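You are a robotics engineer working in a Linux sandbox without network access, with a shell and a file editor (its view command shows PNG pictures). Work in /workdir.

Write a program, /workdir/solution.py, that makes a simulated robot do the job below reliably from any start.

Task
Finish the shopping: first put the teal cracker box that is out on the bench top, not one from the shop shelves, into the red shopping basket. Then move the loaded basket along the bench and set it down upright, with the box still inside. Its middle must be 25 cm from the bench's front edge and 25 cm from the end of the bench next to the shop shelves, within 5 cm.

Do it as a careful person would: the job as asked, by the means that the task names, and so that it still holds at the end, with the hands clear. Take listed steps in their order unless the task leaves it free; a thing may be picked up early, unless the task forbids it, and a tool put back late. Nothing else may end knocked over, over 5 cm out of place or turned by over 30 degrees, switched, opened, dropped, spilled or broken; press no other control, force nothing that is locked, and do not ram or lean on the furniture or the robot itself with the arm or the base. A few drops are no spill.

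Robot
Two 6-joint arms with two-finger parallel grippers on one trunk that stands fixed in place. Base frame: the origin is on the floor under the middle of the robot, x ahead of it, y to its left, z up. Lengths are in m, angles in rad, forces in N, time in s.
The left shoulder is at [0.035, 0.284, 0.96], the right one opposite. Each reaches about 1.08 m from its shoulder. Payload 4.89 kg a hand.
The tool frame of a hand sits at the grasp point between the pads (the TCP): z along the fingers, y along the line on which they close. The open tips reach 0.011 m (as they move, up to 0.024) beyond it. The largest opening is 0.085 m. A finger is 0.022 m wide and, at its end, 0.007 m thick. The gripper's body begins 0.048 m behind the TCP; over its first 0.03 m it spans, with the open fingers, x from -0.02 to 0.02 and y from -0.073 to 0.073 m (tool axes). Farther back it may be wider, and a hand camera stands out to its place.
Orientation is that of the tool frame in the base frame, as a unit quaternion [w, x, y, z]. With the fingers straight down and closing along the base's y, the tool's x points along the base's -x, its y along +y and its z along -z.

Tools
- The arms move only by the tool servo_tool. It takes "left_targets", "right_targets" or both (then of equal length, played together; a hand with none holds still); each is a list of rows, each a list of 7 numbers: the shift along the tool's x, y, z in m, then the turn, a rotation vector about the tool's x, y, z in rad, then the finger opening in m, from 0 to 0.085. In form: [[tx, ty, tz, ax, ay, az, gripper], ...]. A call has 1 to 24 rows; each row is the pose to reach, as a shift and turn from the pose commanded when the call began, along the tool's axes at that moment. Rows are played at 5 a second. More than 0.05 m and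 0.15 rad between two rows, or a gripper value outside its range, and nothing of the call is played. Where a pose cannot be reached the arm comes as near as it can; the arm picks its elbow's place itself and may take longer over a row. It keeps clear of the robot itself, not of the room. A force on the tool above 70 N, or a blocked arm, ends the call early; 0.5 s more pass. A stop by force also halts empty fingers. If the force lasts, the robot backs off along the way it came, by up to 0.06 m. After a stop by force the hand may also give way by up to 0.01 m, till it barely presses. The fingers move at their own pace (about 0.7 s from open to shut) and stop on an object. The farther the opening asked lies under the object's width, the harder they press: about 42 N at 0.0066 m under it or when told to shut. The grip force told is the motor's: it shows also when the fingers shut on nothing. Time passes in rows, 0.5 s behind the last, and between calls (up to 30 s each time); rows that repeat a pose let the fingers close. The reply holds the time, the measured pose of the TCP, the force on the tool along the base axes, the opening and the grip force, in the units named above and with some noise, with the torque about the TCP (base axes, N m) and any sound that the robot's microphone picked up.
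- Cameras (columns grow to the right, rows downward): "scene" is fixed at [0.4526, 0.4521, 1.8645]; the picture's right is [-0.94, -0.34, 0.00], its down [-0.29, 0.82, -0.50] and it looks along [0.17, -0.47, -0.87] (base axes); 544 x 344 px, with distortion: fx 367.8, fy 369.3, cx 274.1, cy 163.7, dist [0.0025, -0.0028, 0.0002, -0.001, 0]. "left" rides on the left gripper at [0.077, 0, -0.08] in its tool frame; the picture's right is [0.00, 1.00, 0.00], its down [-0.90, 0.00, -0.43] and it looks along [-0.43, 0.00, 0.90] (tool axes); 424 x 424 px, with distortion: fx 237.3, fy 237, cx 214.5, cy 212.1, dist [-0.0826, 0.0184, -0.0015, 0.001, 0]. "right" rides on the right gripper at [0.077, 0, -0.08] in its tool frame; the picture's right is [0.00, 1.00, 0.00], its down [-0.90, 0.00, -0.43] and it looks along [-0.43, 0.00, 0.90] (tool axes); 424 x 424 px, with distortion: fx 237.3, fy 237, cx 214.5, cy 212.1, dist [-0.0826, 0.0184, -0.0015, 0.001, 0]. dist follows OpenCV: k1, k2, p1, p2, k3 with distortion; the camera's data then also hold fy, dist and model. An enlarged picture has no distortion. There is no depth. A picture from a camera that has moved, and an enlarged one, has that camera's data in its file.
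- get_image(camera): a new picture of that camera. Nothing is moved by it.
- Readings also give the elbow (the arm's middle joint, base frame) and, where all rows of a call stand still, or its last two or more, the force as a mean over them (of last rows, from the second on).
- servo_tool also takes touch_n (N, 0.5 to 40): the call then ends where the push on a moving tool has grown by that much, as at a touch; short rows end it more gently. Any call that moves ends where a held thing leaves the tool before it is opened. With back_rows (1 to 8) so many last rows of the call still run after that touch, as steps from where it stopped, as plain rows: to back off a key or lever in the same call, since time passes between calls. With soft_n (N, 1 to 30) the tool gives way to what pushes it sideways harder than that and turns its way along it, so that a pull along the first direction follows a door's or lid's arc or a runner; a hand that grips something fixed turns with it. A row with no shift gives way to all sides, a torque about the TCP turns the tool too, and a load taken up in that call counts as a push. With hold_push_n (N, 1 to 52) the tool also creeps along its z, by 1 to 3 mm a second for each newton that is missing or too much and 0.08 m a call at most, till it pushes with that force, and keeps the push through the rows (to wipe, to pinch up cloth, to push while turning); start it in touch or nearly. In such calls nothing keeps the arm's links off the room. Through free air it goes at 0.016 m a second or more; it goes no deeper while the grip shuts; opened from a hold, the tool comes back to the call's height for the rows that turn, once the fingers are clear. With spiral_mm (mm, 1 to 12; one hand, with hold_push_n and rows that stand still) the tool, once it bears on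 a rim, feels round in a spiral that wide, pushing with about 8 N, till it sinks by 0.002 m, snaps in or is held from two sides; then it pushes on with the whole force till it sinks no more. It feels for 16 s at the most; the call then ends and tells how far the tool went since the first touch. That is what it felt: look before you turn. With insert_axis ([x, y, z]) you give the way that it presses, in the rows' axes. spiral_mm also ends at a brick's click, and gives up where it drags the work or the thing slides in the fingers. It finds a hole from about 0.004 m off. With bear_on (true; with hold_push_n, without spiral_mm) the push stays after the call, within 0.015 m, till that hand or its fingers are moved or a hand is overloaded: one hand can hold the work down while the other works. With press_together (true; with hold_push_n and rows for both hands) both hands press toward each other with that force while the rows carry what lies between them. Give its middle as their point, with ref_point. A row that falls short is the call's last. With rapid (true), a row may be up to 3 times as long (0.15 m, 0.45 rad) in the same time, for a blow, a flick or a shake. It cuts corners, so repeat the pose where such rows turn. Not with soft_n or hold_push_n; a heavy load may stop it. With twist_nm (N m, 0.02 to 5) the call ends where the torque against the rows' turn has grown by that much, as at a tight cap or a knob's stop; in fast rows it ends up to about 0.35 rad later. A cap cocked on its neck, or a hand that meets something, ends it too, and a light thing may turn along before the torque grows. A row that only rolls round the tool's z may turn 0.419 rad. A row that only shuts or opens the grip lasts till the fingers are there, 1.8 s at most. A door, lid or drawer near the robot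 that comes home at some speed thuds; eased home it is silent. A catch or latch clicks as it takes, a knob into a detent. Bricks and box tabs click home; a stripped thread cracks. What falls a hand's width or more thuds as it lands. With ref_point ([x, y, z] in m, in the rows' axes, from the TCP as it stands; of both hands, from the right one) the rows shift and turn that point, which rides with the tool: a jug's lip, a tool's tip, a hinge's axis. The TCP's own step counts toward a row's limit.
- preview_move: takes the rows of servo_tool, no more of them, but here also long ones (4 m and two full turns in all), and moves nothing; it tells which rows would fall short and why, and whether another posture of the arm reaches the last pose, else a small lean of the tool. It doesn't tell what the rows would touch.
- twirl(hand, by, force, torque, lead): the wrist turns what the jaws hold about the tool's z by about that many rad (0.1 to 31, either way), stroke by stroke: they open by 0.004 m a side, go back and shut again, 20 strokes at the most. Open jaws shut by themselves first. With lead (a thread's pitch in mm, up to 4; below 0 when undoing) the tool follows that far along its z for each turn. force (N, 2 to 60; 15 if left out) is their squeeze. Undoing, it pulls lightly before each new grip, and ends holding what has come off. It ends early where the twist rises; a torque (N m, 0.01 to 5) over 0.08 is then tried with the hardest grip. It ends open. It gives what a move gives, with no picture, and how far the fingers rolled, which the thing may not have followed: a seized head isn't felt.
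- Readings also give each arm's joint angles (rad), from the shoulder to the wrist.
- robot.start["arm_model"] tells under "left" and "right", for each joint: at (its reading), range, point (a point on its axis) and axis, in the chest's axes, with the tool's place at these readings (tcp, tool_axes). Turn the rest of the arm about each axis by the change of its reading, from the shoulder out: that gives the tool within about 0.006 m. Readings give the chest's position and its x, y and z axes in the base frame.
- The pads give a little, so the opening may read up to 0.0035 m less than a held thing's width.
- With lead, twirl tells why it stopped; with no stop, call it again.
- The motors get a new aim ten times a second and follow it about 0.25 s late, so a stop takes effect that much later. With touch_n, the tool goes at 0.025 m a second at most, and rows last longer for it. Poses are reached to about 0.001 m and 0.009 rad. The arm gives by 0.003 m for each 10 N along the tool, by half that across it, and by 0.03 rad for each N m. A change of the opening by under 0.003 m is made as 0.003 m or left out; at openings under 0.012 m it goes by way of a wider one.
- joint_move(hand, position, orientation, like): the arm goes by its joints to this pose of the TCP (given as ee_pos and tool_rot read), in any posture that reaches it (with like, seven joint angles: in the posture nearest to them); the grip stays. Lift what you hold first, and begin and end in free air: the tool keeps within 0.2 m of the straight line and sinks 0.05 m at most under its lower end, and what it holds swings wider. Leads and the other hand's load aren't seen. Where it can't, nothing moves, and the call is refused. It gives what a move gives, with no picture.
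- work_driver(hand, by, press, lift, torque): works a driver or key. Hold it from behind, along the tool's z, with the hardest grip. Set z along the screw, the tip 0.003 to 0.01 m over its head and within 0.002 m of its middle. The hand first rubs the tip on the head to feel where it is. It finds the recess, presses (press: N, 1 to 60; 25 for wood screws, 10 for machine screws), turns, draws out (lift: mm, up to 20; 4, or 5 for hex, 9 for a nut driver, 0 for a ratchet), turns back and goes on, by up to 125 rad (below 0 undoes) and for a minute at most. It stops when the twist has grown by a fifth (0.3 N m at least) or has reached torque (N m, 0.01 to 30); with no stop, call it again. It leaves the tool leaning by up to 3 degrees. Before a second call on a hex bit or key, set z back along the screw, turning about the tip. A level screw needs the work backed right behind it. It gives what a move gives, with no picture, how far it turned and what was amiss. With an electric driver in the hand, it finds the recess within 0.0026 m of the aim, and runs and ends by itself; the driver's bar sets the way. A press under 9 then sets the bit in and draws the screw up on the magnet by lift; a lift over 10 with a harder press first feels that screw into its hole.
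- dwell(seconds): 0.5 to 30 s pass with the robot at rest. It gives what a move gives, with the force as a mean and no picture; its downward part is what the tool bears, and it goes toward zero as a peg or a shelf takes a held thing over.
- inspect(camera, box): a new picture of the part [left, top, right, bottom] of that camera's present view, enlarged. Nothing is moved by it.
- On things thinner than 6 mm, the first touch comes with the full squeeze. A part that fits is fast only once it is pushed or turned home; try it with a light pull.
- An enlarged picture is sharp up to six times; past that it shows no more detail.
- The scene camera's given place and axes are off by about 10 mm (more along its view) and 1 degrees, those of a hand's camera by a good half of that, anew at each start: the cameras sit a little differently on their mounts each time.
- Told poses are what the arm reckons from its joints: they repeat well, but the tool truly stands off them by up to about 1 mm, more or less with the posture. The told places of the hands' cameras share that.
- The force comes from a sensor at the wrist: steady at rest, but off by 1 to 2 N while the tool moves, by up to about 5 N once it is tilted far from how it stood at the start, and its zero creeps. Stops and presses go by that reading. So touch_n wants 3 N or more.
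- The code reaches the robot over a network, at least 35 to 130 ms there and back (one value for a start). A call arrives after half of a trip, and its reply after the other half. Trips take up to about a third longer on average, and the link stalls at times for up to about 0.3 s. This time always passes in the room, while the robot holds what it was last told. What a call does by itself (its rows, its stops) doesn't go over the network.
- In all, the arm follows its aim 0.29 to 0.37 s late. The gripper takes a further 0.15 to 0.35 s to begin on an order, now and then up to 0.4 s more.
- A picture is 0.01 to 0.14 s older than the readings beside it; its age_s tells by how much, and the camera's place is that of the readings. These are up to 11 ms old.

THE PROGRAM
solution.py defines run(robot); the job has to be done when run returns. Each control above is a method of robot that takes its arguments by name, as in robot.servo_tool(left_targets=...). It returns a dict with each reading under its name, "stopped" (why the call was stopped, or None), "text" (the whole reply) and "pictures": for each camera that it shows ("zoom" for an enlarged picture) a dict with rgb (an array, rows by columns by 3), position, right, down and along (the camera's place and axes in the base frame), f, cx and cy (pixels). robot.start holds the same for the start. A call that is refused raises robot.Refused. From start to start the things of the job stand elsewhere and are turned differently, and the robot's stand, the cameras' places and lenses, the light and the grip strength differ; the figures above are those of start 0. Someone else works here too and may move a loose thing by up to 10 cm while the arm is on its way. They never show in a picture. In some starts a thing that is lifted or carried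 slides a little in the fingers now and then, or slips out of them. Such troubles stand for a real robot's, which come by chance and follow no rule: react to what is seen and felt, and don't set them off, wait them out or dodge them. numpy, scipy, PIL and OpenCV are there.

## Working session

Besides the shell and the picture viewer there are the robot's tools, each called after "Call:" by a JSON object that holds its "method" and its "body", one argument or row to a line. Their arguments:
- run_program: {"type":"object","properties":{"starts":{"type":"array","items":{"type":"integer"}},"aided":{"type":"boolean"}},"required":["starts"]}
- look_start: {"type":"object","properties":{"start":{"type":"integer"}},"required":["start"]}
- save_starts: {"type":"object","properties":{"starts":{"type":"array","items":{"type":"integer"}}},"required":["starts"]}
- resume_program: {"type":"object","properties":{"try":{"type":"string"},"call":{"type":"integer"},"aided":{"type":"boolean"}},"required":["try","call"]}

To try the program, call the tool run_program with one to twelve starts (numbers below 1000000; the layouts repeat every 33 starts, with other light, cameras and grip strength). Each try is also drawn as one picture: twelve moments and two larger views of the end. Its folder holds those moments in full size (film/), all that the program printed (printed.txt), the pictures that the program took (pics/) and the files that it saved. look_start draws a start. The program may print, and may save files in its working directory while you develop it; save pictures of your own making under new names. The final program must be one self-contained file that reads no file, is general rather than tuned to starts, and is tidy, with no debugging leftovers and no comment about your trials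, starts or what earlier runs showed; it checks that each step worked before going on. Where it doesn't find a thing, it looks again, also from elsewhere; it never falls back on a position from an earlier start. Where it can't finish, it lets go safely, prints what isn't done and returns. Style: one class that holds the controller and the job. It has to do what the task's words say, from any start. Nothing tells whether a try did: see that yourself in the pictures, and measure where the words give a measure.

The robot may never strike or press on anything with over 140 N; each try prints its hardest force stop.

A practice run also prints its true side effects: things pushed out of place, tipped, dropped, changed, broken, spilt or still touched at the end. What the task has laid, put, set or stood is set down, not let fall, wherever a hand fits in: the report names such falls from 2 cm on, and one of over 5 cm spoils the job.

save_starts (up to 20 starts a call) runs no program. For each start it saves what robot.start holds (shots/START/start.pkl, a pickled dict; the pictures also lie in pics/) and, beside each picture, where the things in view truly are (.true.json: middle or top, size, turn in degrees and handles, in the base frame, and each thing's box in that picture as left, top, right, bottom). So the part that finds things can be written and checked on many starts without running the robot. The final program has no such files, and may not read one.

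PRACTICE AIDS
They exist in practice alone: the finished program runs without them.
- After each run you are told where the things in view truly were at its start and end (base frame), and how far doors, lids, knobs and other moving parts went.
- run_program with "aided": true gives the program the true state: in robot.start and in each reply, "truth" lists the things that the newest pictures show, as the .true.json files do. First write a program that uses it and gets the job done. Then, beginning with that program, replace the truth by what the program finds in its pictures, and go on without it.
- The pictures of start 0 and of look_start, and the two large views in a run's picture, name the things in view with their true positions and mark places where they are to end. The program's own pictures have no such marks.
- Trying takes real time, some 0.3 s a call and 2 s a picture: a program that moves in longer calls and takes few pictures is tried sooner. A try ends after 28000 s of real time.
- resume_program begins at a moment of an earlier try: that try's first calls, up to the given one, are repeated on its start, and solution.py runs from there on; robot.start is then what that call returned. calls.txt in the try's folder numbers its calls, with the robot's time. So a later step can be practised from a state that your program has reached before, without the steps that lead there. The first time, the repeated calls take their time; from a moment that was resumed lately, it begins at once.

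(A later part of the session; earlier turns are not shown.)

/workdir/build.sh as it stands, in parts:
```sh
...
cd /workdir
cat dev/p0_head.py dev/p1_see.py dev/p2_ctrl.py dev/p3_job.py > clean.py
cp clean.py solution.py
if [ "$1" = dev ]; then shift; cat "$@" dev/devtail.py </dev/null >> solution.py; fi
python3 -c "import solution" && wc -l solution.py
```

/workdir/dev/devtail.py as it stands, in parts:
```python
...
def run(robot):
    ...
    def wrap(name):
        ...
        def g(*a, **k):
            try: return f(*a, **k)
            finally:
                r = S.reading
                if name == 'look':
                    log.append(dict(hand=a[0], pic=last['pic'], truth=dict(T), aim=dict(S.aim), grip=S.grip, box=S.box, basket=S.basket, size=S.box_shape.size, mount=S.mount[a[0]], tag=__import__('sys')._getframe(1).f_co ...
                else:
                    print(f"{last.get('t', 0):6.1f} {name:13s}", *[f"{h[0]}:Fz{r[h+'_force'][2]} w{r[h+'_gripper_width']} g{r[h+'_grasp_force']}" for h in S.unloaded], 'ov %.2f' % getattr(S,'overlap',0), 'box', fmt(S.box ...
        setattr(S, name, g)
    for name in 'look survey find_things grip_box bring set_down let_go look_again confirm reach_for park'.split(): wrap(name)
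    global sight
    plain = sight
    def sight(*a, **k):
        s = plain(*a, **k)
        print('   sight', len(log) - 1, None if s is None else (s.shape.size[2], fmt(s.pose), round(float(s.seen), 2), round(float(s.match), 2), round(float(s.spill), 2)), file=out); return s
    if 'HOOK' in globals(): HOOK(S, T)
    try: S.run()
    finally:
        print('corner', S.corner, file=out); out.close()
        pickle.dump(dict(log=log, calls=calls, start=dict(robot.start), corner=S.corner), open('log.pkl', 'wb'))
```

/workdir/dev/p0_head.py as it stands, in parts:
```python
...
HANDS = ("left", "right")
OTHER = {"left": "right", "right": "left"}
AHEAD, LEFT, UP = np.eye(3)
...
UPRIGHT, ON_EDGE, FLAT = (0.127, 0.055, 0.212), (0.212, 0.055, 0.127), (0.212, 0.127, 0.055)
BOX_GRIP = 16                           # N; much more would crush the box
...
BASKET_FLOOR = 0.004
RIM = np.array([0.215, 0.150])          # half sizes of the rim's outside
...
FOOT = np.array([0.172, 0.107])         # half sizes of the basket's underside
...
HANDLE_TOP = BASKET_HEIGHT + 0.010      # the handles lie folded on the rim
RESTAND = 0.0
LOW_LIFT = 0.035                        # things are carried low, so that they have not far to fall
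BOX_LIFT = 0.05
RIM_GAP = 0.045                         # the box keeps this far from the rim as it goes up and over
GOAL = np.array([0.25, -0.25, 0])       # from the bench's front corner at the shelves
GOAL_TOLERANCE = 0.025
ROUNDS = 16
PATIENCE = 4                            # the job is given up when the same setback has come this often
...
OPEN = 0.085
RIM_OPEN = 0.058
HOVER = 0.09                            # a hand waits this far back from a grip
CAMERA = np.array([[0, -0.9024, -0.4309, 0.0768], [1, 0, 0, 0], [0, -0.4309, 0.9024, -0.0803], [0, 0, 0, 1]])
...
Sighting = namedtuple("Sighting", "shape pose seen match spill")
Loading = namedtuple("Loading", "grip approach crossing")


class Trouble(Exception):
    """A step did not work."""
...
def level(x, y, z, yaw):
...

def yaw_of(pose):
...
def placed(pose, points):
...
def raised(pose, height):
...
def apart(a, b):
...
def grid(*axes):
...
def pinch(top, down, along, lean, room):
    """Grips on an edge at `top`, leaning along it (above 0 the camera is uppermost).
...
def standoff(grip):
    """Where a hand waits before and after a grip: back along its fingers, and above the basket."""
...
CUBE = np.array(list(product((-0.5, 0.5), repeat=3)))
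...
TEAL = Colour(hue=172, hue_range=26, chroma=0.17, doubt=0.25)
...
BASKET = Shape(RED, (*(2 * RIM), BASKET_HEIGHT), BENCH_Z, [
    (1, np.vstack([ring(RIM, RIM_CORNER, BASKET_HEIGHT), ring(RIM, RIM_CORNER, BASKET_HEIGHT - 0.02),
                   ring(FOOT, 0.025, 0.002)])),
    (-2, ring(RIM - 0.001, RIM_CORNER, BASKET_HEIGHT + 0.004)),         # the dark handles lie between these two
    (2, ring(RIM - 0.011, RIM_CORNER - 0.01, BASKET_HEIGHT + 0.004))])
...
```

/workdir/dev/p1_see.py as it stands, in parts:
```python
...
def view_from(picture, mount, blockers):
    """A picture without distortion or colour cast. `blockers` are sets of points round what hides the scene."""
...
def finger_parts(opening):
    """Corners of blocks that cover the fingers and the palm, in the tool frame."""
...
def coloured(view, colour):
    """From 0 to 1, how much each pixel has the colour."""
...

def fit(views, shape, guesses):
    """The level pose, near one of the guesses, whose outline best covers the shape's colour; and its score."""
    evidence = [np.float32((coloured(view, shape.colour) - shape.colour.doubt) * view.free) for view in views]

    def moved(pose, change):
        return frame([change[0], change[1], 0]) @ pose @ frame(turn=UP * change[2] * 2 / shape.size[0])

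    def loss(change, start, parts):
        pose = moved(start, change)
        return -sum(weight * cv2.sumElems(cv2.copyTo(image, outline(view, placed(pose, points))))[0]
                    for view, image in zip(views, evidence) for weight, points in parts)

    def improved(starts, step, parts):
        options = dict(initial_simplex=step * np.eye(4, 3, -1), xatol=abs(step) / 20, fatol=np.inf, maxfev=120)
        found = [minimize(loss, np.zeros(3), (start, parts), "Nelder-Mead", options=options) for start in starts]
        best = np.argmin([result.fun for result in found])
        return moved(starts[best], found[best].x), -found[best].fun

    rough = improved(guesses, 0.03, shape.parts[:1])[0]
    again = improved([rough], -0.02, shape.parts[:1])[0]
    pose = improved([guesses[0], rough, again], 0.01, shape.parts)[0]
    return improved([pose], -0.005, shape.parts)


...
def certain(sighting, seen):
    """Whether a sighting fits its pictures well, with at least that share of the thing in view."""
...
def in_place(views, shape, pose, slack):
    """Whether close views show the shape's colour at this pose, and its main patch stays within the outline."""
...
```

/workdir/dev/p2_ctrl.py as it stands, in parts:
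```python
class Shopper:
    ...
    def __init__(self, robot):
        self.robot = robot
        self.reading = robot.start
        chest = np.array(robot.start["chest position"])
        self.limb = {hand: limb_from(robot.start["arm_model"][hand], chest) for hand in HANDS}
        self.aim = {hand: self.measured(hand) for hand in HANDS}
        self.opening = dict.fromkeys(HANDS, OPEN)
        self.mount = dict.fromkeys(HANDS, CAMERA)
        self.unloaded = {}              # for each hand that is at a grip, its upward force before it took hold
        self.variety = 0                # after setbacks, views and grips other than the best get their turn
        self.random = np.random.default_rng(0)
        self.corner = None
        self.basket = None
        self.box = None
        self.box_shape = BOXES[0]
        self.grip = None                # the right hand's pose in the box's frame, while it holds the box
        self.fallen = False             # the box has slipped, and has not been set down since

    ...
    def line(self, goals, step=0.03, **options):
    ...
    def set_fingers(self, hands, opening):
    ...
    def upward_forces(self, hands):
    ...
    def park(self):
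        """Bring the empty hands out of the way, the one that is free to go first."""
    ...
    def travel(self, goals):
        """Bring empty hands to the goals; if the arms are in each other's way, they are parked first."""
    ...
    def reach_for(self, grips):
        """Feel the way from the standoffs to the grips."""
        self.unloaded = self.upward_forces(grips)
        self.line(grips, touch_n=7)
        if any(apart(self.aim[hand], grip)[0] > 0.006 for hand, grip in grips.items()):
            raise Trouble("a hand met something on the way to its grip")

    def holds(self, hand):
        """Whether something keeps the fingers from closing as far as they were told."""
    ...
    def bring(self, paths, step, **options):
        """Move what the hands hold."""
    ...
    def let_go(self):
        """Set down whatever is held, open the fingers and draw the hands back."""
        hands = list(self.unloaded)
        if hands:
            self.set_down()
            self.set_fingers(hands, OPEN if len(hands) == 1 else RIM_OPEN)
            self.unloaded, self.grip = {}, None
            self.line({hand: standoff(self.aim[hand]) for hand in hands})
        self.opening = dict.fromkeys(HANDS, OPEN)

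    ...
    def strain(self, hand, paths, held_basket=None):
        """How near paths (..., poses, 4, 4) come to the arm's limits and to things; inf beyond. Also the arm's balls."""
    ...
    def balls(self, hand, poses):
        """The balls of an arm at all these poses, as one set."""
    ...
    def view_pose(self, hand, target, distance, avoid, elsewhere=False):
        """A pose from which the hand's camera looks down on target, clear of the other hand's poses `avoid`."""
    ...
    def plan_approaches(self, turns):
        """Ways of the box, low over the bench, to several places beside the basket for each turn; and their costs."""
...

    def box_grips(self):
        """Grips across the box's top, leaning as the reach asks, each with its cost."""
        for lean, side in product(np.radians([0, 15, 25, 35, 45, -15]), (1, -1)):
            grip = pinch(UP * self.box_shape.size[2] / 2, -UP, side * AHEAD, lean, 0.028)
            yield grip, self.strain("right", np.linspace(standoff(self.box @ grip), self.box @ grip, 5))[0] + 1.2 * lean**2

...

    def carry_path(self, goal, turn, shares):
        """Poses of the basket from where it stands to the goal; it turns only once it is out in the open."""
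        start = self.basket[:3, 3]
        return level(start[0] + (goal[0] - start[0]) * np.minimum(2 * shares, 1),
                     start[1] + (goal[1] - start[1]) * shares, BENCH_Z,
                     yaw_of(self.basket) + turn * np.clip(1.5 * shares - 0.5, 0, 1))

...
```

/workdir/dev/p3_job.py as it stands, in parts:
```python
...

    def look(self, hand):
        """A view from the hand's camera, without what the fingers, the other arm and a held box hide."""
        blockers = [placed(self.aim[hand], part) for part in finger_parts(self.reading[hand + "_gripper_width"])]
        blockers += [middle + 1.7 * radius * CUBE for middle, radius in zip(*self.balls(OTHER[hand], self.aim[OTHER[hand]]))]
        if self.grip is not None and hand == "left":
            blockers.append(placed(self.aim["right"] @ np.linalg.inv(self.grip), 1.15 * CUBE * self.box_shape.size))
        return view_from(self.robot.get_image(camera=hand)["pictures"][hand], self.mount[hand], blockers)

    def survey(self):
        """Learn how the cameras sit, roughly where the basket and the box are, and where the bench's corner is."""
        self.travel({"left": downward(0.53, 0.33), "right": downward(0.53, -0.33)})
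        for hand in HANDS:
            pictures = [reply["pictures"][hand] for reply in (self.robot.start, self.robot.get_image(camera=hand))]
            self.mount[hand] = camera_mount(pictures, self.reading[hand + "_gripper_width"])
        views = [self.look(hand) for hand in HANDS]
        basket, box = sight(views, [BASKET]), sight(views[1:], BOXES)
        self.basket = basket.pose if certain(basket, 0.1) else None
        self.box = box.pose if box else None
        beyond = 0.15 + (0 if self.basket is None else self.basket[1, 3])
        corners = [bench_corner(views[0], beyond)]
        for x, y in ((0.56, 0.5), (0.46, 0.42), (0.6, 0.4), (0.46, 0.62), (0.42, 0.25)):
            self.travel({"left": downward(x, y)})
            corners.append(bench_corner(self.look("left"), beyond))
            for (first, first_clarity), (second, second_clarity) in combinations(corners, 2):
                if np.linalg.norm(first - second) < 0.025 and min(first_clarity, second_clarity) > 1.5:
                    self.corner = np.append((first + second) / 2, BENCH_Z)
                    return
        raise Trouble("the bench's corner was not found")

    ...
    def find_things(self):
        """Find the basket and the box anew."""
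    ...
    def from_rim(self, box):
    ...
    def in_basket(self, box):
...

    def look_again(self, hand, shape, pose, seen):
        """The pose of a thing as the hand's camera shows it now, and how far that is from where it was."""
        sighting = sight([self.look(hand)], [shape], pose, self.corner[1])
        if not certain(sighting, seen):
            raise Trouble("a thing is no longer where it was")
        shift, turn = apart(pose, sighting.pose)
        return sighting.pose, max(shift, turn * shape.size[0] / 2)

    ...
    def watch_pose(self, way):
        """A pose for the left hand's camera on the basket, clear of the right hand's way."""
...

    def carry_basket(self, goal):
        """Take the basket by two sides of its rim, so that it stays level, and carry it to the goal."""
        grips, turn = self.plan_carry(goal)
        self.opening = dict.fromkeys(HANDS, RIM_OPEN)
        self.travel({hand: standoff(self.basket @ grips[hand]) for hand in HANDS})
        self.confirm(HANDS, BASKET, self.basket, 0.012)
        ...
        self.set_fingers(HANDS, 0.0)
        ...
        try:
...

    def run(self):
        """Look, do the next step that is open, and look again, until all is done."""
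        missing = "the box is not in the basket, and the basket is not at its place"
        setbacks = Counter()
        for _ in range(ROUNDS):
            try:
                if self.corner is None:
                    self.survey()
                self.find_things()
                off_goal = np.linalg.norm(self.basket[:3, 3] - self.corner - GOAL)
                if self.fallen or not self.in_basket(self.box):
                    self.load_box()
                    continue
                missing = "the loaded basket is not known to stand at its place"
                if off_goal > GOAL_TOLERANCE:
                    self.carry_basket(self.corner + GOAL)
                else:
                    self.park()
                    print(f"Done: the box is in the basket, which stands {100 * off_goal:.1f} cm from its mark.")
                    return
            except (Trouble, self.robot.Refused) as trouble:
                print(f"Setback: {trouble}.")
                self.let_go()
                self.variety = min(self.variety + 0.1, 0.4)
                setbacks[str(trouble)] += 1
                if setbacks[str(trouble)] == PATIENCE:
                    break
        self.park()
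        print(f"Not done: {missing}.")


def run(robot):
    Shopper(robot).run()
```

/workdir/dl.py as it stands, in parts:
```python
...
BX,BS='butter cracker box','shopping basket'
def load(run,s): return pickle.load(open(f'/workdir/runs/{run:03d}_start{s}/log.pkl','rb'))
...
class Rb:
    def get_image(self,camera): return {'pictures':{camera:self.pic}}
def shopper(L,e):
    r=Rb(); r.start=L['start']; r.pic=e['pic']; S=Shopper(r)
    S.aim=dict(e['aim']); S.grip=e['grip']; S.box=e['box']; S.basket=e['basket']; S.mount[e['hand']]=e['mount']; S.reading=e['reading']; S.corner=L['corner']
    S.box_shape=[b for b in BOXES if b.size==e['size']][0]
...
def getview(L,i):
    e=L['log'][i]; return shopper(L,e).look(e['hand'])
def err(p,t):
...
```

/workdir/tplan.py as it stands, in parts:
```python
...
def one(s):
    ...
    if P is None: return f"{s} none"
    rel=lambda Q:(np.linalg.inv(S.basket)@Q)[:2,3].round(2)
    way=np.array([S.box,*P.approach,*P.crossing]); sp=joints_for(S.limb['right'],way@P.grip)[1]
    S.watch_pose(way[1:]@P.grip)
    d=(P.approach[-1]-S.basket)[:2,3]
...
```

View /workdir/view/m.png

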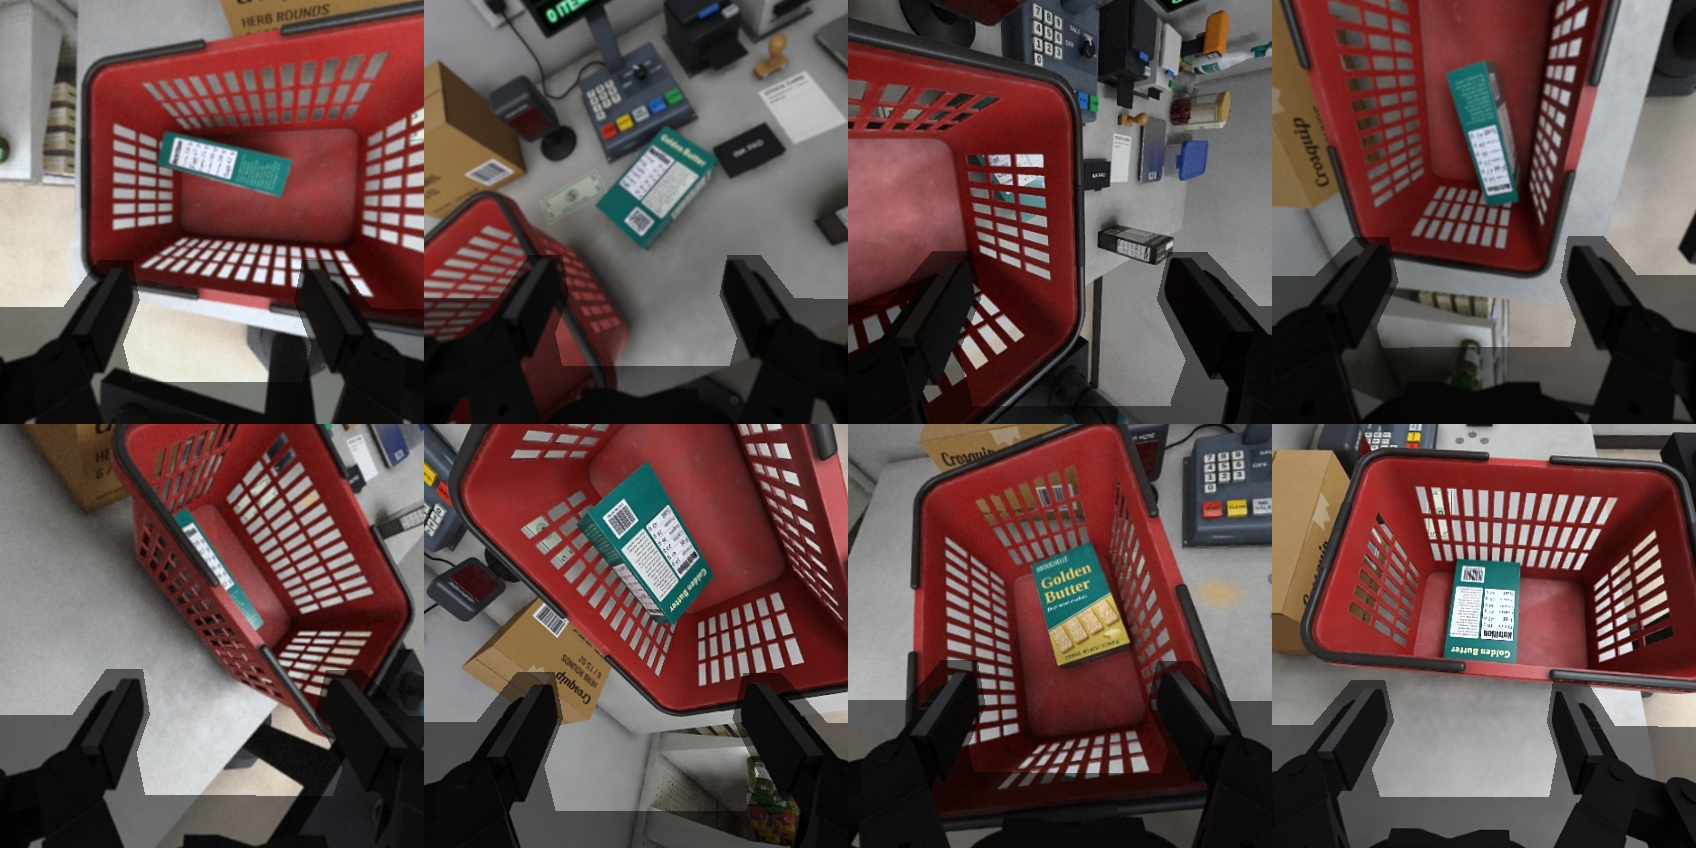

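```bash
cd /workdir; python3 - <<'E'
p=open('dev/p3_job.py').read()
a=p.index('    def look(self, hand):'); b=p.index('    def survey(self):')
p=p[:a]+'''    def look(self, hand, past_box=False):
        """A view from the hand's camera, without what the fingers, the other arm and, if asked, the box hide."""
        other = OTHER[hand]
        blockers = [placed(self.aim[hand], part) for part in finger_parts(self.reading[hand + "_gripper_width"])]
        blockers += [middle + 1.7 * radius * CUBE for middle, radius in zip(*self.balls(other, self.aim[other]))]
        if past_box:
            blockers.append(placed(self.box, 1.15 * CUBE * self.box_shape.size))
        return view_from(self.robot.get_image(camera=hand)["pictures"][hand], self.mount[hand], blockers)

'''+p[b:]
a=p.index('    def look_again(self'); b=p.index('    def carry_basket(self, goal):')
p=p[:a]+'''    def look_again(self, view, shape, pose, seen):
        """The pose of a thing as a new view shows it, if it is still about where it was."""
        sighting = sight([view], [shape], pose, self.corner[1])
        if certain(sighting, seen):
            shift, turn = apart(pose, sighting.pose)
            if max(shift, turn * shape.size[0] / 2) < 0.015:
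                return sighting.pose
        raise Trouble("a thing is no longer where it was")

    def confirm(self, hands, shape, pose, slack):
        if not in_place([self.look(hand) for hand in hands], shape, pose, slack):
            raise Trouble("a thing was moved while the hands came near")

    # ------------------------------------------------------------ the job

    def grip_box(self, hand, grip):
        """From its standoff, the hand takes the box by its top, no harder than needed."""
        self.box = self.look_again(self.look(hand), self.box_shape, self.box, 0.5)
        self.line({hand: standoff(self.box @ grip)})
        self.reach_for({hand: self.box @ grip})
        self.confirm([hand], self.box_shape, self.box, 0.008)
        for opening in (0.049, 0.046, 0.043, 0.040, 0.037):
            self.set_fingers([hand], opening)
            if self.reading[hand + "_grasp_force"] > BOX_GRIP:
                break
        if not self.holds(hand) or not 0.044 < self.reading[hand + "_gripper_width"] < 0.062:
            raise Trouble("the fingers did not close on the box")

    def bring_box(self, hand, grip, way, step):
        """Move the held box through its poses, and keep track of where it is or fell."""
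        try:
            self.bring({hand: way @ grip}, step)
        finally:
            self.box = self.aim[hand] @ np.linalg.inv(grip)
            self.fallen = not self.holds(hand)

    def put_box_in_basket(self, grip, approach, crossing):
        """The right hand brings the box to the basket, over the rim and down, while the left one watches the basket."""
        way = np.array([*approach[::3], *crossing]) @ grip
        watch = self.view_pose("left", self.basket[:3, 3] + 0.15 * UP, 0.5, way)
        if watch is None:
            raise Trouble("the left hand has no room to watch the basket")
        self.travel({"left": watch, "right": standoff(self.box @ grip)})
        self.grip_box("right", grip)
        self.look_again(self.look("left", past_box=True), BASKET, self.basket, 0.3)
        gripped = self.look("right")
        self.bring_box("right", grip, approach, 0.03)
        self.look_again(self.look("left", past_box=True), BASKET, self.basket, 0.3)
        if overlap(gripped, self.look("right"), TEAL) < 0.65:
            raise Trouble("the box has slid in the fingers")
        try:
            self.bring_box("right", grip, crossing, 0.047)
        except Trouble:
            if not self.fallen:
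                above = raised(self.box, crossing[0, 2, 3] - self.box[2, 3])
                self.bring_box("right", grip, np.array([above, crossing[0], approach[-1]]), 0.03)
            raise
        self.let_go()

    def load_box(self):
        """Put the box into the basket; where the basket stands in the hand's way, it is set aside a little first."""
        if self.box_shape.size == FLAT:
            raise Trouble("the box lies flat and is too wide for the fingers")
        plan = self.plan_loading()
        if plan is not None:
            self.put_box_in_basket(*plan)
        elif self.from_rim(self.box) < 0.12:
            self.carry_basket(self.basket[:3, 3] + 0.06 * LEFT)
        else:
            raise Trouble("the hand cannot get at the box")

    def restand_box(self, hand, grip, way):
        """Take up a box that has fallen into the basket, and set it down there by hand."""
        self.park()
        self.opening[hand] = NARROW
        self.travel({hand: standoff(self.box @ grip)})
        self.grip_box(hand, grip)
        self.bring_box(hand, grip, way, 0.02)
        self.let_go()

'''+p[b:]
a=p.index('    def run(self):'); b=p.index('def run(robot):')
p=p[:a]+'''    def run(self):
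        """Look, do the next step that is open, and look again, until all is done."""
        missing = "the box is not in the basket, and the basket is not at its place"
        setbacks, retakes = Counter(), 3
        for _ in range(ROUNDS):
            try:
                if self.corner is None:
                    self.survey()
                self.find_things()
                if not self.in_basket(self.box):
                    self.load_box()
                    continue
                missing = "the loaded basket is not known to stand at its place"
                off_goal = np.linalg.norm(self.basket[:3, 3] - self.corner - GOAL)
                plan = self.plan_restanding() if self.fallen and retakes else None
                if plan is not None:
                    retakes -= 1
                    self.restand_box(*plan)
                elif off_goal > GOAL_TOLERANCE:
                    self.carry_basket(self.corner + GOAL)
                elif self.fallen:
                    missing = "the loaded basket is at its place, but the box fell into it and was not set down"
                    break
                else:
                    self.park()
                    print(f"Done: the box is in the basket, which stands {100 * off_goal:.1f} cm from its mark.")
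                    return
            except (Trouble, self.robot.Refused) as trouble:
                print(f"Setback: {trouble}.")
                self.let_go()
                self.variety = min(self.variety + 0.1, 0.4)
                setbacks[str(trouble)] += 1
                if setbacks[str(trouble)] == PATIENCE:
                    break
        self.park()
        print(f"Not done: {missing}.")


'''+p[b:]
open('dev/p3_job.py','w').write(p)

p=open('dev/p2_ctrl.py').read()
p=p.replace('''        self.grip = None                # the right hand's pose in the box's frame, while it holds the box
''','')
p=p.replace('''before it took hold
''','''before it took hold
        self.release = OPEN             # the opening with which it came there
''')
p=p.replace('''        self.unloaded = self.upward_forces(grips)
''','''        self.unloaded, self.release = self.upward_forces(grips), min(self.opening.values())
''')
p=p.replace('''            self.set_fingers(hands, OPEN if len(hands) == 1 else RIM_OPEN)
            self.unloaded, self.grip = {}, None
''','''            self.set_fingers(hands, self.release)
            self.unloaded = {}
''')
a=p.index('    def box_grips(self'); b=p.index('    def carry_path(self')
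p=p[:a]+'''    def box_grips(self, hand):
        """Grips across the box's top, leaning as the reach asks, each with its cost."""
        top = UP * (self.box_shape.size[2] / 2 + BASKET_FLOOR * self.in_basket(self.box))
        for lean, side in product(np.radians([0, 15, 25, 35, 45, -15]), (1, -1)):
            grip = pinch(top, -UP, side * AHEAD, lean, 0.028)
            way = np.linspace(standoff(self.box @ grip), self.box @ grip, 5)
            yield grip, self.strain(hand, way)[0] + 1.2 * lean**2

    def spots_in_basket(self, hand, grip, turns, room, height):
        """For each turn of the held box, poses within `room` of the basket's middle; and their costs."""
        size = self.box_shape.size
        yaws = yaw_of(self.box) + turns - yaw_of(self.basket)
        extent = np.stack([np.abs(np.cos(yaws)), np.abs(np.sin(yaws))], axis=-1)
        play = room - (extent * size[0] + extent[:, ::-1] * size[1]) / 2
        xy = play[:, None] * np.stack(grid(*[[0, -0.5, 0.5, -1, 1]] * 2), axis=-1)
        poses = self.basket @ level(xy[..., 0], xy[..., 1], height + size[2] / 2, yaws[:, None])
        costs = self.strain(hand, (poses @ grip)[:, :, None])[0] + 4 * np.linalg.norm(xy, axis=-1)
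        return poses, np.where(play.min(axis=-1, keepdims=True) > 0, costs, np.inf)

    def plan_loading(self):
        """The right hand's grip on the box, the box's way to the basket, and its way over the rim; or None."""
        turns = np.radians(np.arange(-150, 151, 15))
        approaches, approach_costs = self.plan_approaches(turns)
        tops = raised(approaches[:, :, -1], HANDLE_TOP + RIM_GAP - BOX_LIFT)
        least, best = np.inf, None
        for grip, cost in self.box_grips("right"):
            if cost >= least:
                continue
            ends = []
            for room, height in ((RIM - 0.055, HANDLE_TOP + RIM_GAP), (FOOT - 0.03, BASKET_FLOOR)):
                poses, costs = self.spots_in_basket("right", grip, turns, room, height)
                ends.append(poses[np.arange(len(turns)), np.argmin(costs, axis=1)])
                cost = cost + costs.min(axis=1, keepdims=True)
            crossings = np.linspace(tops, ends[0][:, None], 3, axis=2)
            ways = np.concatenate([np.broadcast_to(self.box, tops.shape)[:, :, None], approaches, crossings], axis=2)
            costs = (cost + approach_costs + self.strain("right", ways @ grip)[0]
                     + np.linalg.norm((ends[0][:, None] - tops)[..., :3, 3], axis=-1))
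            turn, place = np.unravel_index(np.argmin(costs), costs.shape)
            if costs[turn, place] < least:
                crossing = np.array([*crossings[turn, place], raised(ends[1][turn], LOW_LIFT)])
                least, best = costs[turn, place], (grip, approaches[turn, place], crossing)
        return best

    def plan_restanding(self):
        """A hand, its grip on the box in the basket, and the box's way to another spot there; or None."""
        if self.box_shape.size == FLAT:
            return None
        turns = np.radians([0, 15, -15, 30, -30, 45, -45])
        least, best = np.inf, None
        for hand in HANDS:
            for grip, cost in self.box_grips(hand):
                poses, costs = self.spots_in_basket(hand, grip, turns, FOOT - 0.015, 0)
                costs = costs + cost + 0.3 * np.abs(turns[:, None])
                costs[np.linalg.norm((poses - self.box)[..., :3, 3], axis=-1) < 0.065] = np.inf
                if costs.min() < least:
                    end = poses[np.unravel_index(np.argmin(costs), costs.shape)]
                    least, best = costs.min(), (hand, grip, raised(np.array([self.box, end]), LOW_LIFT))
        return best

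'''+p[b:]
open('dev/p2_ctrl.py','w').write(p)

p=open('dev/p0_head.py').read()
p=p.replace('RESTAND = 0.0\n','').replace('Loading = namedtuple("Loading", "grip approach crossing")\n','')
p=p.replace('RIM_OPEN = 0.058\n','NARROW = 0.07                           # for the box between the basket\'s walls\nRIM_OPEN = 0.058\n')
open('dev/p0_head.py','w').write(p)

p=open('dev/p1_see.py').read()
p=p.replace('''def fit(views''','''def overlap(first, second, colour):
    """From 0 to 1, how well two views agree on where the colour is."""
    masks = np.array([coloured(first, colour), coloured(second, colour)])
    return masks.min(axis=0).sum() / (masks.max(axis=0).sum() + 1)


def fit(views''')
open('dev/p1_see.py','w').write(p)

p=open('dev/devtail.py').read()
p=p.replace("'ov %.2f' % getattr(S,'overlap',0), ","").replace("grip=S.grip, ","past=k.get('past_box'), ")
p=p.replace("    if 'HOOK' in","""    global overlap
    plain_overlap = overlap
    def overlap(*a):
        S.overlap = plain_overlap(*a); print('   overlap %.2f' % S.overlap, file=out); return S.overlap
    if 'HOOK' in""")
open('dev/devtail.py','w').write(p)
p=open('dl.py').read()
p=p.replace("S.grip=e['grip']; ","").replace("look(e['hand'])","look(e['hand'],e.get('past',False))")
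open('dl.py','w').write(p)
p=open('tplan.py').read()
p=p.replace("    rel=lambda","    P=namedtuple('P','grip approach crossing')(*P)\n    rel=lambda").replace("S.watch_pose(way[1:]@P.grip)","assert S.view_pose('left',S.basket[:3,3]+.15*UP,.5,way[1:]@P.grip) is not None")
open('tplan.py','w').write(p)
E
cat > hooks/shares.py <<'E'


DROP_SHARES = [0.6, 0.67, 0.72, 0.76]
E
./build.sh dev hooks/shares.py hooks/drop.py; python3 tplan.py | awk '{print $1,$3,$(NF-4),$(NF-2)}' | tr '\n' ';'
```

```text
1104 solution.py
0 45 0.057 0.052;1 25 0.062 0.052;2 35 0.061 0.052;3 35 0.067 0.052;4 35 0.062 0.052;5 45 0.046 0.052;6 25 0.064 0.052;7 35 0.068 0.052;8 35 0.048 0.052;9 45 0.068 0.052;10 35 0.062 0.052;11 15 0.061 0.037;12 15 0.060 0.029;13 35 0.054 0.052;14 35 0.057 0.052;15 35 0.062 0.052;16 15 0.060 0.038;17 35 0.065 0.052;18 45 0.057 0.052;19 25 0.074 0.052;20 35 0.061 0.029;21 15 0.060 -0.001;22 45 0.061 0.052;23 15 0.029 0.052;24 35 0.071 0.052;25 35 0.068 0.013;26 15 0.061 0.052;27 15 0.060 0.052;28 35 0.046 0.052;29 15 0.076 0.052;30 15 0.080 0.050;31 35 0.068 0.052;32 35 0.065 0.052;
```

Call:
{"method": "run_program", "body": {
  "starts": [0,3,7,12,19,29,6,15],
  "aided": true
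}}

```text
start 0: the program ran to its end; ended at 216 s after 95 calls; force stops 0; side effects: butter was dropped, not set down; butter cracker box was let fall 22 cm into its place; picture: runs/026_start0/film.png
truly, at the start (base frame, m): butter cracker box middle [0.654, -0.327, 0.966], turned 34.0 degrees; shopping basket middle [0.752, 0.11, 0.975], turned 91.0 degrees; bench top top [0.861, -0.375, 0.86], turned -90.0 degrees; shopping basket right handle middle [0.747, 0.272, 1.094], turned to 90.0 degrees (shut 90.0, open -12.0); shopping basket left handle middle [0.755, -0.052, 1.094], turned to 90.0 degrees (shut 90.0, open -12.0)
truly, at the end (base frame, m): butter cracker box middle [0.736, 0.419, 0.985], turned 91.0 degrees; shopping basket middle [0.716, 0.346, 0.975], turned 91.0 degrees; bench top top [0.861, -0.375, 0.86], turned -90.0 degrees; shopping basket right handle middle [0.711, 0.508, 1.094], turned to 90.0 degrees (shut 90.0, open -12.0); flap middle [0.591, -0.655, 1.04], turned to -0.0 degrees (shut 0.0, open 170.0); shopping basket left handle middle [0.718, 0.185, 1.094], turned to 90.0 degrees (shut 90.0, open -12.0)
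truly, parts that move: shopping basket right handle turns from 90 (shut) to -12 (open) degrees: 90 at the start, 90 to 90 on the way, 90 at the end; shopping basket left handle turns from 90 (shut) to -12 (open) degrees: 90 at the start, 90 to 90 on the way, 90 at the end; flap turns from 0 (shut) to 170 (open) degrees: -0 at the start, -0 to -0 on the way, -0 at the end; void key slides from 0 (shut) to 3 (open) mm: -0 at the start, -0 to -0 on the way, -0 at the end; clear key slides from 0 (shut) to 3 (open) mm: -0 at the start, -0 to -0 on the way, -0 at the end; cash drawer slides from 0 (shut) to 270 (open) mm: 0 at the start, 0 to 0 on the way, 0 at the end; no sale key slides from 0 (shut) to 3 (open) mm: -0 at the start, -0 to -0 on the way, -0 at the end; total key slides from 0 (shut) to 3 (open) mm: -0 at the start, -0 to -0 on the way, -0 at the end
test drop at row 17 of 24
Setback: the load slipped out of the fingers.
Setback: a thing is no longer where it was.
Setback: a thing is no longer where it was.
Setback: a thing is no longer where it was.
Not done: the loaded basket is at its place, but the box fell into it and was not set down.

start 3: the program ran to its end; ended at 137 s after 68 calls; force stops 0; side effects: butter was dropped, not set down; butter cracker box was let fall 27 cm into its place; picture: runs/026_start3/film.png
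truly, at the start (base frame, m): butter cracker box middle [0.522, -0.237, 0.966], turned 79.0 degrees; shopping basket middle [0.644, 0.134, 0.975], turned 174.0 degrees; bench top top [0.811, -0.325, 0.86], turned -90.0 degrees; shopping basket right handle middle [0.483, 0.15, 1.094], turned to 90.0 degrees (shut 90.0, open -12.0)
truly, at the end (base frame, m): butter cracker box middle [0.719, 0.409, 0.892], turned 81.0 degrees; shopping basket middle [0.657, 0.396, 0.975], turned 174.0 degrees; bench top top [0.811, -0.325, 0.86], turned -90.0 degrees; shopping basket right handle middle [0.496, 0.411, 1.094], turned to 90.0 degrees (shut 90.0, open -12.0); flap middle [0.541, -0.605, 1.04], turned to -0.0 degrees (shut 0.0, open 170.0); cocoa cookie box middle [0.541, -0.605, 0.95], turned -90.0 degrees
truly, parts that move: shopping basket right handle turns from 90 (shut) to -12 (open) degrees: 90 at the start, 90 to 90 on the way, 90 at the end; flap turns from 0 (shut) to 170 (open) degrees: -0 at the start, -0 to -0 on the way, -0 at the end; shopping basket left handle turns from 90 (shut) to -12 (open) degrees: 90 at the start, 90 to 90 on the way, 90 at the end; cash drawer slides from 0 (shut) to 270 (open) mm: 0 at the start, 0 to 0 on the way, 0 at the end; ink pad lid turns from 0 (shut) to 180 (open) degrees: -0 at the start, -0 to -0 on the way, -0 at the end; void key slides from 0 (shut) to 3 (open) mm: -0 at the start, -0 to -0 on the way, -0 at the end; clear key slides from 0 (shut) to 3 (open) mm: -0 at the start, -0 to -0 on the way, -0 at the end; no sale key slides from 0 (shut) to 3 (open) mm: -0 at the start, -0 to -0 on the way, -0 at the end
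test drop at row 17 of 24
Setback: the load slipped out of the fingers.
Not done: the loaded basket is at its place, but the box fell into it and was not set down.

start 7: the program ran to its end; ended at 184 s after 88 calls; force stops 0; side effects: butter was dropped, not set down; butter cracker box was let fall 17 cm into its place; picture: runs/026_start7/film.png
truly, at the start (base frame, m): butter cracker box middle [0.592, -0.373, 0.966], turned 37.0 degrees; shopping basket middle [0.698, 0.126, 0.975], turned 85.0 degrees; bench top top [0.811, -0.275, 0.86], turned -90.0 degrees; shopping basket right handle middle [0.71, 0.287, 1.095], turned to 90.0 degrees (shut 90.0, open -12.0); shopping basket left handle middle [0.684, -0.035, 1.095], turned to 90.0 degrees (shut 90.0, open -12.0)
truly, at the end (base frame, m): butter cracker box middle [0.652, 0.443, 0.927], turned -3.0 degrees; shopping basket middle [0.663, 0.443, 0.975], turned 86.0 degrees; bench top top [0.811, -0.275, 0.86], turned -90.0 degrees; flap middle [0.541, -0.555, 1.04], turned to -0.0 degrees (shut 0.0, open 170.0); shopping basket left handle middle [0.649, 0.282, 1.094], turned to 90.0 degrees (shut 90.0, open -12.0); shopping basket right handle middle [0.674, 0.604, 1.094], turned to 90.0 degrees (shut 90.0, open -12.0); cocoa cookie box middle [0.541, -0.555, 0.95], turned -90.0 degrees
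truly, parts that move: shopping basket right handle turns from 90 (shut) to -12 (open) degrees: 90 at the start, 90 to 90 on the way, 90 at the end; shopping basket left handle turns from 90 (shut) to -12 (open) degrees: 90 at the start, 90 to 90 on the way, 90 at the end; flap turns from 0 (shut) to 170 (open) degrees: -0 at the start, -0 to -0 on the way, -0 at the end; ink pad lid turns from 0 (shut) to 180 (open) degrees: -0 at the start, -0 to -0 on the way, -0 at the end; cash key slides from 0 (shut) to 3 (open) mm: -0 at the start, -0 to -0 on the way, -0 at the end; total key slides from 0 (shut) to 3 (open) mm: -0 at the start, -0 to -0 on the way, -0 at the end; no sale key slides from 0 (shut) to 3 (open) mm: -0 at the start, -0 to -0 on the way, -0 at the end; clear key slides from 0 (shut) to 3 (open) mm: -0 at the start, -0 to -0 on the way, -0 at the end
test drop at row 18 of 24
Setback: the load slipped out of the fingers.
Done: the box is in the basket, which stands 0.4 cm from its mark.

start 12: the program ran to its end; ended at 146 s after 70 calls; force stops 0; side effects: butter was dropped, not set down; butter cracker box was let fall 24 cm into its place; picture: runs/026_start12/film.png
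truly, at the start (base frame, m): butter cracker box middle [0.617, -0.461, 0.966], turned -120.0 degrees; shopping basket middle [0.571, 0.027, 0.975], turned -81.0 degrees; bench top top [0.811, -0.325, 0.86], turned -90.0 degrees; shopping basket right handle middle [0.598, -0.133, 1.094], turned to 90.0 degrees (shut 90.0, open -12.0); shopping basket left handle middle [0.546, 0.187, 1.094], turned to 90.0 degrees (shut 90.0, open -12.0)
truly, at the end (base frame, m): butter cracker box middle [0.706, 0.477, 0.927], turned 39.0 degrees; shopping basket middle [0.663, 0.404, 0.975], turned -67.0 degrees; bench top top [0.811, -0.325, 0.86], turned -90.0 degrees; shopping basket left handle middle [0.599, 0.553, 1.094], turned to 90.0 degrees (shut 90.0, open -12.0); flap middle [0.541, -0.605, 1.04], turned to -0.0 degrees (shut 0.0, open 170.0); shopping basket right handle middle [0.728, 0.256, 1.094], turned to 90.0 degrees (shut 90.0, open -12.0); cocoa cookie box middle [0.541, -0.605, 0.95], turned -90.0 degrees
truly, parts that move: shopping basket right handle turns from 90 (shut) to -12 (open) degrees: 90 at the start, 90 to 90 on the way, 90 at the end; shopping basket left handle turns from 90 (shut) to -12 (open) degrees: 90 at the start, 90 to 90 on the way, 90 at the end; flap turns from 0 (shut) to 170 (open) degrees: -0 at the start, -0 to -0 on the way, -0 at the end; ink pad lid turns from 0 (shut) to 180 (open) degrees: -0 at the start, -0 to -0 on the way, -0 at the end; cash key slides from 0 (shut) to 3 (open) mm: -0 at the start, -0 to -0 on the way, -0 at the end; total key slides from 0 (shut) to 3 (open) mm: -0 at the start, -0 to -0 on the way, -0 at the end; no sale key slides from 0 (shut) to 3 (open) mm: -0 at the start, -0 to -0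 on the way, -0 at the end; void key slides from 0 (shut) to 3 (open) mm: -0 at the start, -0 to -0 on the way, -0 at the end
test drop at row 16 of 24
Setback: the load slipped out of the fingers.
Not done: the loaded basket is at its place, but the box fell into it and was not set down.

start 19: the program ran to its end; ended at 193 s after 87 calls; force stops 0; side effects: none; picture: runs/026_start19/film.png
truly, at the start (base frame, m): butter cracker box middle [0.663, -0.406, 0.966], turned -167.0 degrees; shopping basket middle [0.775, -0.112, 0.975], turned -165.0 degrees; bench top top [0.911, -0.375, 0.86], turned -90.0 degrees; shopping basket right handle middle [0.619, -0.154, 1.094], turned to 90.0 degrees (shut 90.0, open -12.0)
truly, at the end (base frame, m): butter cracker box middle [0.819, -0.117, 0.97], turned -137.0 degrees; shopping basket middle [0.775, -0.111, 0.975], turned -165.0 degrees; bench top top [0.911, -0.375, 0.86], turned -90.0 degrees; flap middle [0.641, -0.655, 1.04], turned to -0.0 degrees (shut 0.0, open 170.0); shopping basket right handle middle [0.619, -0.154, 1.094], turned to 90.0 degrees (shut 90.0, open -12.0)
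truly, parts that move: shopping basket right handle turns from 90 (shut) to -12 (open) degrees: 90 at the start, 90 to 90 on the way, 90 at the end; flap turns from 0 (shut) to 170 (open) degrees: -0 at the start, -0 to -0 on the way, -0 at the end; shopping basket left handle turns from 90 (shut) to -12 (open) degrees: 90 at the start, 90 to 90 on the way, 90 at the end; ink pad lid turns from 0 (shut) to 180 (open) degrees: -0 at the start, -0 to -0 on the way, -0 at the end; void key slides from 0 (shut) to 3 (open) mm: -0 at the start, -0 to -0 on the way, -0 at the end; clear key slides from 0 (shut) to 3 (open) mm: -0 at the start, -0 to -0 on the way, -0 at the end; no sale key slides from 0 (shut) to 3 (open) mm: -0 at the start, -0 to -0 on the way, -0 at the end; cash drawer slides from 0 (shut) to 270 (open) mm: 0 at the start, 0 to 0 on the way, 0 at the end
test drop at row 18 of 24
Setback: the load slipped out of the fingers.
Setback: the hands cannot carry the basket from where it stands.
Setback: the hands cannot carry the basket from where it stands.
Setback: the hands cannot carry the basket from where it stands.
Setback: the hands cannot carry the basket from where it stands.
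Not done: the loaded basket is not known to stand at its place.

start 29: the program ran to its end; ended at 179 s after 90 calls; force stops 0; side effects: none; picture: runs/026_start29/film.png
truly, at the start (base frame, m): butter cracker box middle [0.656, -0.435, 0.966], turned 30.0 degrees; shopping basket middle [0.592, -0.116, 0.975], turned 89.0 degrees; bench top top [0.861, -0.375, 0.86], turned -90.0 degrees; shopping basket right handle middle [0.593, 0.046, 1.094], turned to 90.0 degrees (shut 90.0, open -12.0); shopping basket left handle middle [0.588, -0.278, 1.094], turned to 90.0 degrees (shut 90.0, open -12.0)
truly, at the end (base frame, m): butter cracker box middle [0.712, 0.351, 0.97], turned 52.0 degrees; shopping basket middle [0.716, 0.354, 0.975], turned 105.0 degrees; bench top top [0.861, -0.375, 0.86], turned -90.0 degrees; shopping basket right handle middle [0.673, 0.51, 1.094], turned to 90.0 degrees (shut 90.0, open -12.0); flap middle [0.591, -0.655, 1.04], turned to -0.0 degrees (shut 0.0, open 170.0)
truly, parts that move: shopping basket right handle turns from 90 (shut) to -12 (open) degrees: 90 at the start, 90 to 90 on the way, 90 at the end; shopping basket left handle turns from 90 (shut) to -12 (open) degrees: 90 at the start, 90 to 90 on the way, 90 at the end; flap turns from 0 (shut) to 170 (open) degrees: -0 at the start, -0 to -0 on the way, -0 at the end; ink pad lid turns from 0 (shut) to 180 (open) degrees: -0 at the start, -0 to -0 on the way, -0 at the end; cash key slides from 0 (shut) to 3 (open) mm: -0 at the start, -0 to -0 on the way, -0 at the end; total key slides from 0 (shut) to 3 (open) mm: -0 at the start, -0 to -0 on the way, -0 at the end; no sale key slides from 0 (shut) to 3 (open) mm: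 -0 at the start, -0 to -0 on the way, -0 at the end; clear key slides from 0 (shut) to 3 (open) mm: -0 at the start, -0 to -0 on the way, -0 at the end
test drop at row 14 of 24
Setback: the load slipped out of the fingers.
Done: the box is in the basket, which stands 0.7 cm from its mark.

start 6: the program ran to its end; ended at 192 s after 92 calls; force stops 0; side effects: none; picture: runs/026_start6/film.png
truly, at the start (base frame, m): butter cracker box middle [0.567, -0.287, 0.966], turned 91.0 degrees; shopping basket middle [0.627, -0.017, 0.975], turned 4.0 degrees; bench top top [0.861, -0.325, 0.86], turned -90.0 degrees; shopping basket left handle middle [0.466, -0.028, 1.094], turned to 90.0 degrees (shut 90.0, open -12.0)
truly, at the end (base frame, m): butter cracker box middle [0.752, 0.371, 0.97], turned 66.0 degrees; shopping basket middle [0.702, 0.401, 0.975], turned 3.0 degrees; bench top top [0.861, -0.325, 0.86], turned -90.0 degrees; shopping basket left handle middle [0.54, 0.394, 1.094], turned to 90.0 degrees (shut 90.0, open -12.0); flap middle [0.591, -0.605, 1.04], turned to -0.0 degrees (shut 0.0, open 170.0)
truly, parts that move: shopping basket left handle turns from 90 (shut) to -12 (open) degrees: 90 at the start, 90 to 90 on the way, 90 at the end; flap turns from 0 (shut) to 170 (open) degrees: -0 at the start, -0 to -0 on the way, -0 at the end; shopping basket right handle turns from 90 (shut) to -12 (open) degrees: 90 at the start, 90 to 90 on the way, 90 at the end; cash drawer slides from 0 (shut) to 270 (open) mm: 0 at the start, 0 to 0 on the way, 0 at the end; ink pad lid turns from 0 (shut) to 180 (open) degrees: -0 at the start, -0 to -0 on the way, -0 at the end; void key slides from 0 (shut) to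 3 (open) mm: -0 at the start, -0 to -0 on the way, -0 at the end; clear key slides from 0 (shut) to 3 (open) mm: -0 at the start, -0 to -0 on the way, -0 at the end; no sale key slides from 0 (shut) to 3 (open) mm: -0 at the start, -0 to -0 on the way, -0 at the end
test drop at row 14 of 24
Setback: the load slipped out of the fingers.
Done: the box is in the basket, which stands 0.3 cm from its mark.

start 15: the program ran to its end; ended at 181 s after 89 calls; force stops 0; side effects: butter was dropped, not set down; butter cracker box was let fall 17 cm into its place; picture: runs/026_start15/film.png
truly, at the start (base frame, m): butter cracker box middle [0.692, -0.234, 0.966], turned -54.0 degrees; shopping basket middle [0.706, 0.121, 0.975], turned -179.0 degrees; shopping basket right handle middle [0.544, 0.118, 1.094], turned to 90.0 degrees (shut 90.0, open -12.0)
truly, at the end (base frame, m): butter cracker box middle [0.707, 0.417, 0.97], turned -113.0 degrees; shopping basket middle [0.708, 0.399, 0.975], turned -179.0 degrees; bench top top [0.861, -0.325, 0.86], turned -90.0 degrees; shopping basket right handle middle [0.546, 0.396, 1.094], turned to 90.0 degrees (shut 90.0, open -12.0); flap middle [0.591, -0.605, 1.04], turned to -0.0 degrees (shut 0.0, open 170.0)
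truly, parts that move: shopping basket right handle turns from 90 (shut) to -12 (open) degrees: 90 at the start, 90 to 90 on the way, 90 at the end; flap turns from 0 (shut) to 170 (open) degrees: -0 at the start, -0 to -0 on the way, -0 at the end; shopping basket left handle turns from 90 (shut) to -12 (open) degrees: 90 at the start, 90 to 90 on the way, 90 at the end; void key slides from 0 (shut) to 3 (open) mm: -0 at the start, -0 to -0 on the way, -0 at the end; clear key slides from 0 (shut) to 3 (open) mm: -0 at the start, -0 to -0 on the way, -0 at the end; no sale key slides from 0 (shut) to 3 (open) mm: -0 at the start, -0 to -0 on the way, -0 at the end; 0 key slides from 0 (shut) to 3 (open) mm: -0 at the start, -0 to -0 on the way, -0 at the end; total key slides from 0 (shut) to 3 (open) mm: -0 at the start, -0 to -0 on the way, -0 at the end
test drop at row 18 of 24
Setback: the load slipped out of the fingers.
Done: the box is in the basket, which stands 0.5 cm from its mark.
```

```bash
cd /workdir; cat > trel.py <<'E'
from dl import *
for s in map(int,sys.argv[2:]):
    L=load(int(sys.argv[1]),s); print('==',s); last=None
    for i,c in enumerate(L['calls']):
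        T=c['truth']
        if BX not in T or BS not in T: continue
        b=np.array(T[BX]['centre']); k=level(*T[BS]['centre'][:2],.86,np.radians(T[BS]['yaw']))
        rel=(np.linalg.inv(k)@np.append(b,1))[:3]
        if last is None or np.abs(b-last).max()>0.002:
            print(i+1,c['reading'].get('time'),[n for n in c['by'] if n not in ('g','play','sweep','line','call')][-1],b,rel.round(3),T[BX]['tilt'],T[BX]['yaw']); last=b
E
python3 trel.py 26 7 15 19 29 6
```

```text
== 7
1 2.7 servo_tool [ 0.592 -0.373  0.966] [-0.506  0.062  0.106] 0 37.0
29 53.3 servo_tool [ 0.615 -0.191  1.015] [-0.323  0.055  0.155] 0 66.0
32 58.5 servo_tool [0.738 0.178 0.928] [ 0.052 -0.035  0.068] 90 -77.0
51 103.1 servo_tool [0.688 0.129 0.962] [-0.001  0.011  0.102] 90 169.0
53 107.0 servo_tool [0.689 0.129 0.928] [-0.001  0.01   0.068] 90 -35.0
73 144.6 servo_tool [0.688 0.13  0.961] [0.    0.011 0.101] 90 101.0
74 149.3 servo_tool [0.652 0.443 0.962] [-0.001  0.01   0.102] 90 102.0
76 153.2 servo_tool [0.652 0.443 0.928] [-0.001  0.011  0.068] 90 87.0
== 15
1 2.7 servo_tool [ 0.692 -0.234  0.966] [0.02  0.355 0.106] 0 -54.0
29 58.3 servo_tool [ 0.637 -0.14   1.015] [0.074 0.26  0.155] 0 -114.0
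32 63.5 servo_tool [0.652 0.103 0.97 ] [0.054 0.017 0.11 ] 0 -113.0
51 100.8 servo_tool [0.705 0.139 1.005] [ 0.001 -0.018  0.145] 0 -113.0
53 104.6 servo_tool [0.705 0.139 0.97 ] [ 0.001 -0.018  0.11 ] 0 -113.0
73 141.0 servo_tool [0.705 0.139 1.003] [ 0.001 -0.018  0.143] 0 -113.0
74 145.0 servo_tool [0.707 0.417 1.003] [ 0.001 -0.018  0.143] 0 -113.0
76 148.9 servo_tool [0.707 0.417 0.97 ] [ 0.001 -0.018  0.11 ] 0 -113.0
== 19
1 2.8 servo_tool [ 0.663 -0.406  0.966] [0.184 0.255 0.106] 0 -167.0
33 69.7 servo_tool [ 0.702 -0.381  1.007] [0.14  0.241 0.147] 1 -137.0
36 75.0 servo_tool [ 0.739 -0.11   0.97 ] [ 0.035 -0.01   0.11 ] 0 -136.0
57 120.8 servo_tool [ 0.819 -0.118  1.005] [-0.041  0.018  0.145] 0 -137.0
59 124.8 servo_tool [ 0.819 -0.117  0.97 ] [-0.041  0.017  0.11 ] 0 -137.0
== 29
1 2.7 servo_tool [ 0.656 -0.435  0.966] [-0.318 -0.07   0.106] 0 30.0
30 57.7 servo_tool [ 0.676 -0.427  1.014] [-0.309 -0.089  0.154] 0 31.0
33 62.2 servo_tool [ 0.629 -0.186  0.97 ] [-0.071 -0.029  0.11 ] 0 36.0
51 96.0 servo_tool [ 0.596 -0.117  1.004] [-0.002  0.004  0.144] 0 37.0
53 99.9 servo_tool [ 0.597 -0.117  0.97 ] [-0.002  0.003  0.11 ] 0 37.0
72 134.5 servo_tool [ 0.596 -0.115  1.003] [-0.002  0.004  0.143] 1 37.0
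73 140.0 servo_tool [0.712 0.287 1.006] [-0.002  0.004  0.146] 1 49.0
74 142.1 servo_tool [0.712 0.351 1.006] [-0.002  0.004  0.146] 1 52.0
76 146.1 servo_tool [0.712 0.351 0.971] [-0.002  0.004  0.111] 0 52.0
== 6
1 2.8 servo_tool [ 0.567 -0.287  0.966] [-0.079 -0.265  0.106] 0 91.0
30 55.3 servo_tool [ 0.689 -0.275  1.015] [ 0.044 -0.262  0.155] 0 61.0
33 59.8 servo_tool [0.615 0.022 0.97 ] [-0.01   0.008  0.11 ] 0 66.0
53 100.1 servo_tool [ 0.674 -0.014  1.004] [ 0.047 -0.032  0.144] 0 67.0
55 104.0 servo_tool [ 0.675 -0.013  0.97 ] [ 0.048 -0.031  0.11 ] 0 67.0
74 146.9 servo_tool [ 0.675 -0.018  0.97 ] [ 0.048 -0.032  0.11 ] 0 67.0
75 149.1 servo_tool [ 0.675 -0.017  1.002] [ 0.048 -0.032  0.142] 0 67.0
76 154.6 servo_tool [0.753 0.369 0.998] [ 0.047 -0.033  0.138] 1 66.0
77 155.6 servo_tool [0.753 0.371 0.998] [ 0.047 -0.033  0.138] 1 66.0
79 159.3 servo_tool [0.752 0.371 0.97 ] [ 0.048 -0.033  0.11 ] 0 66.0
```

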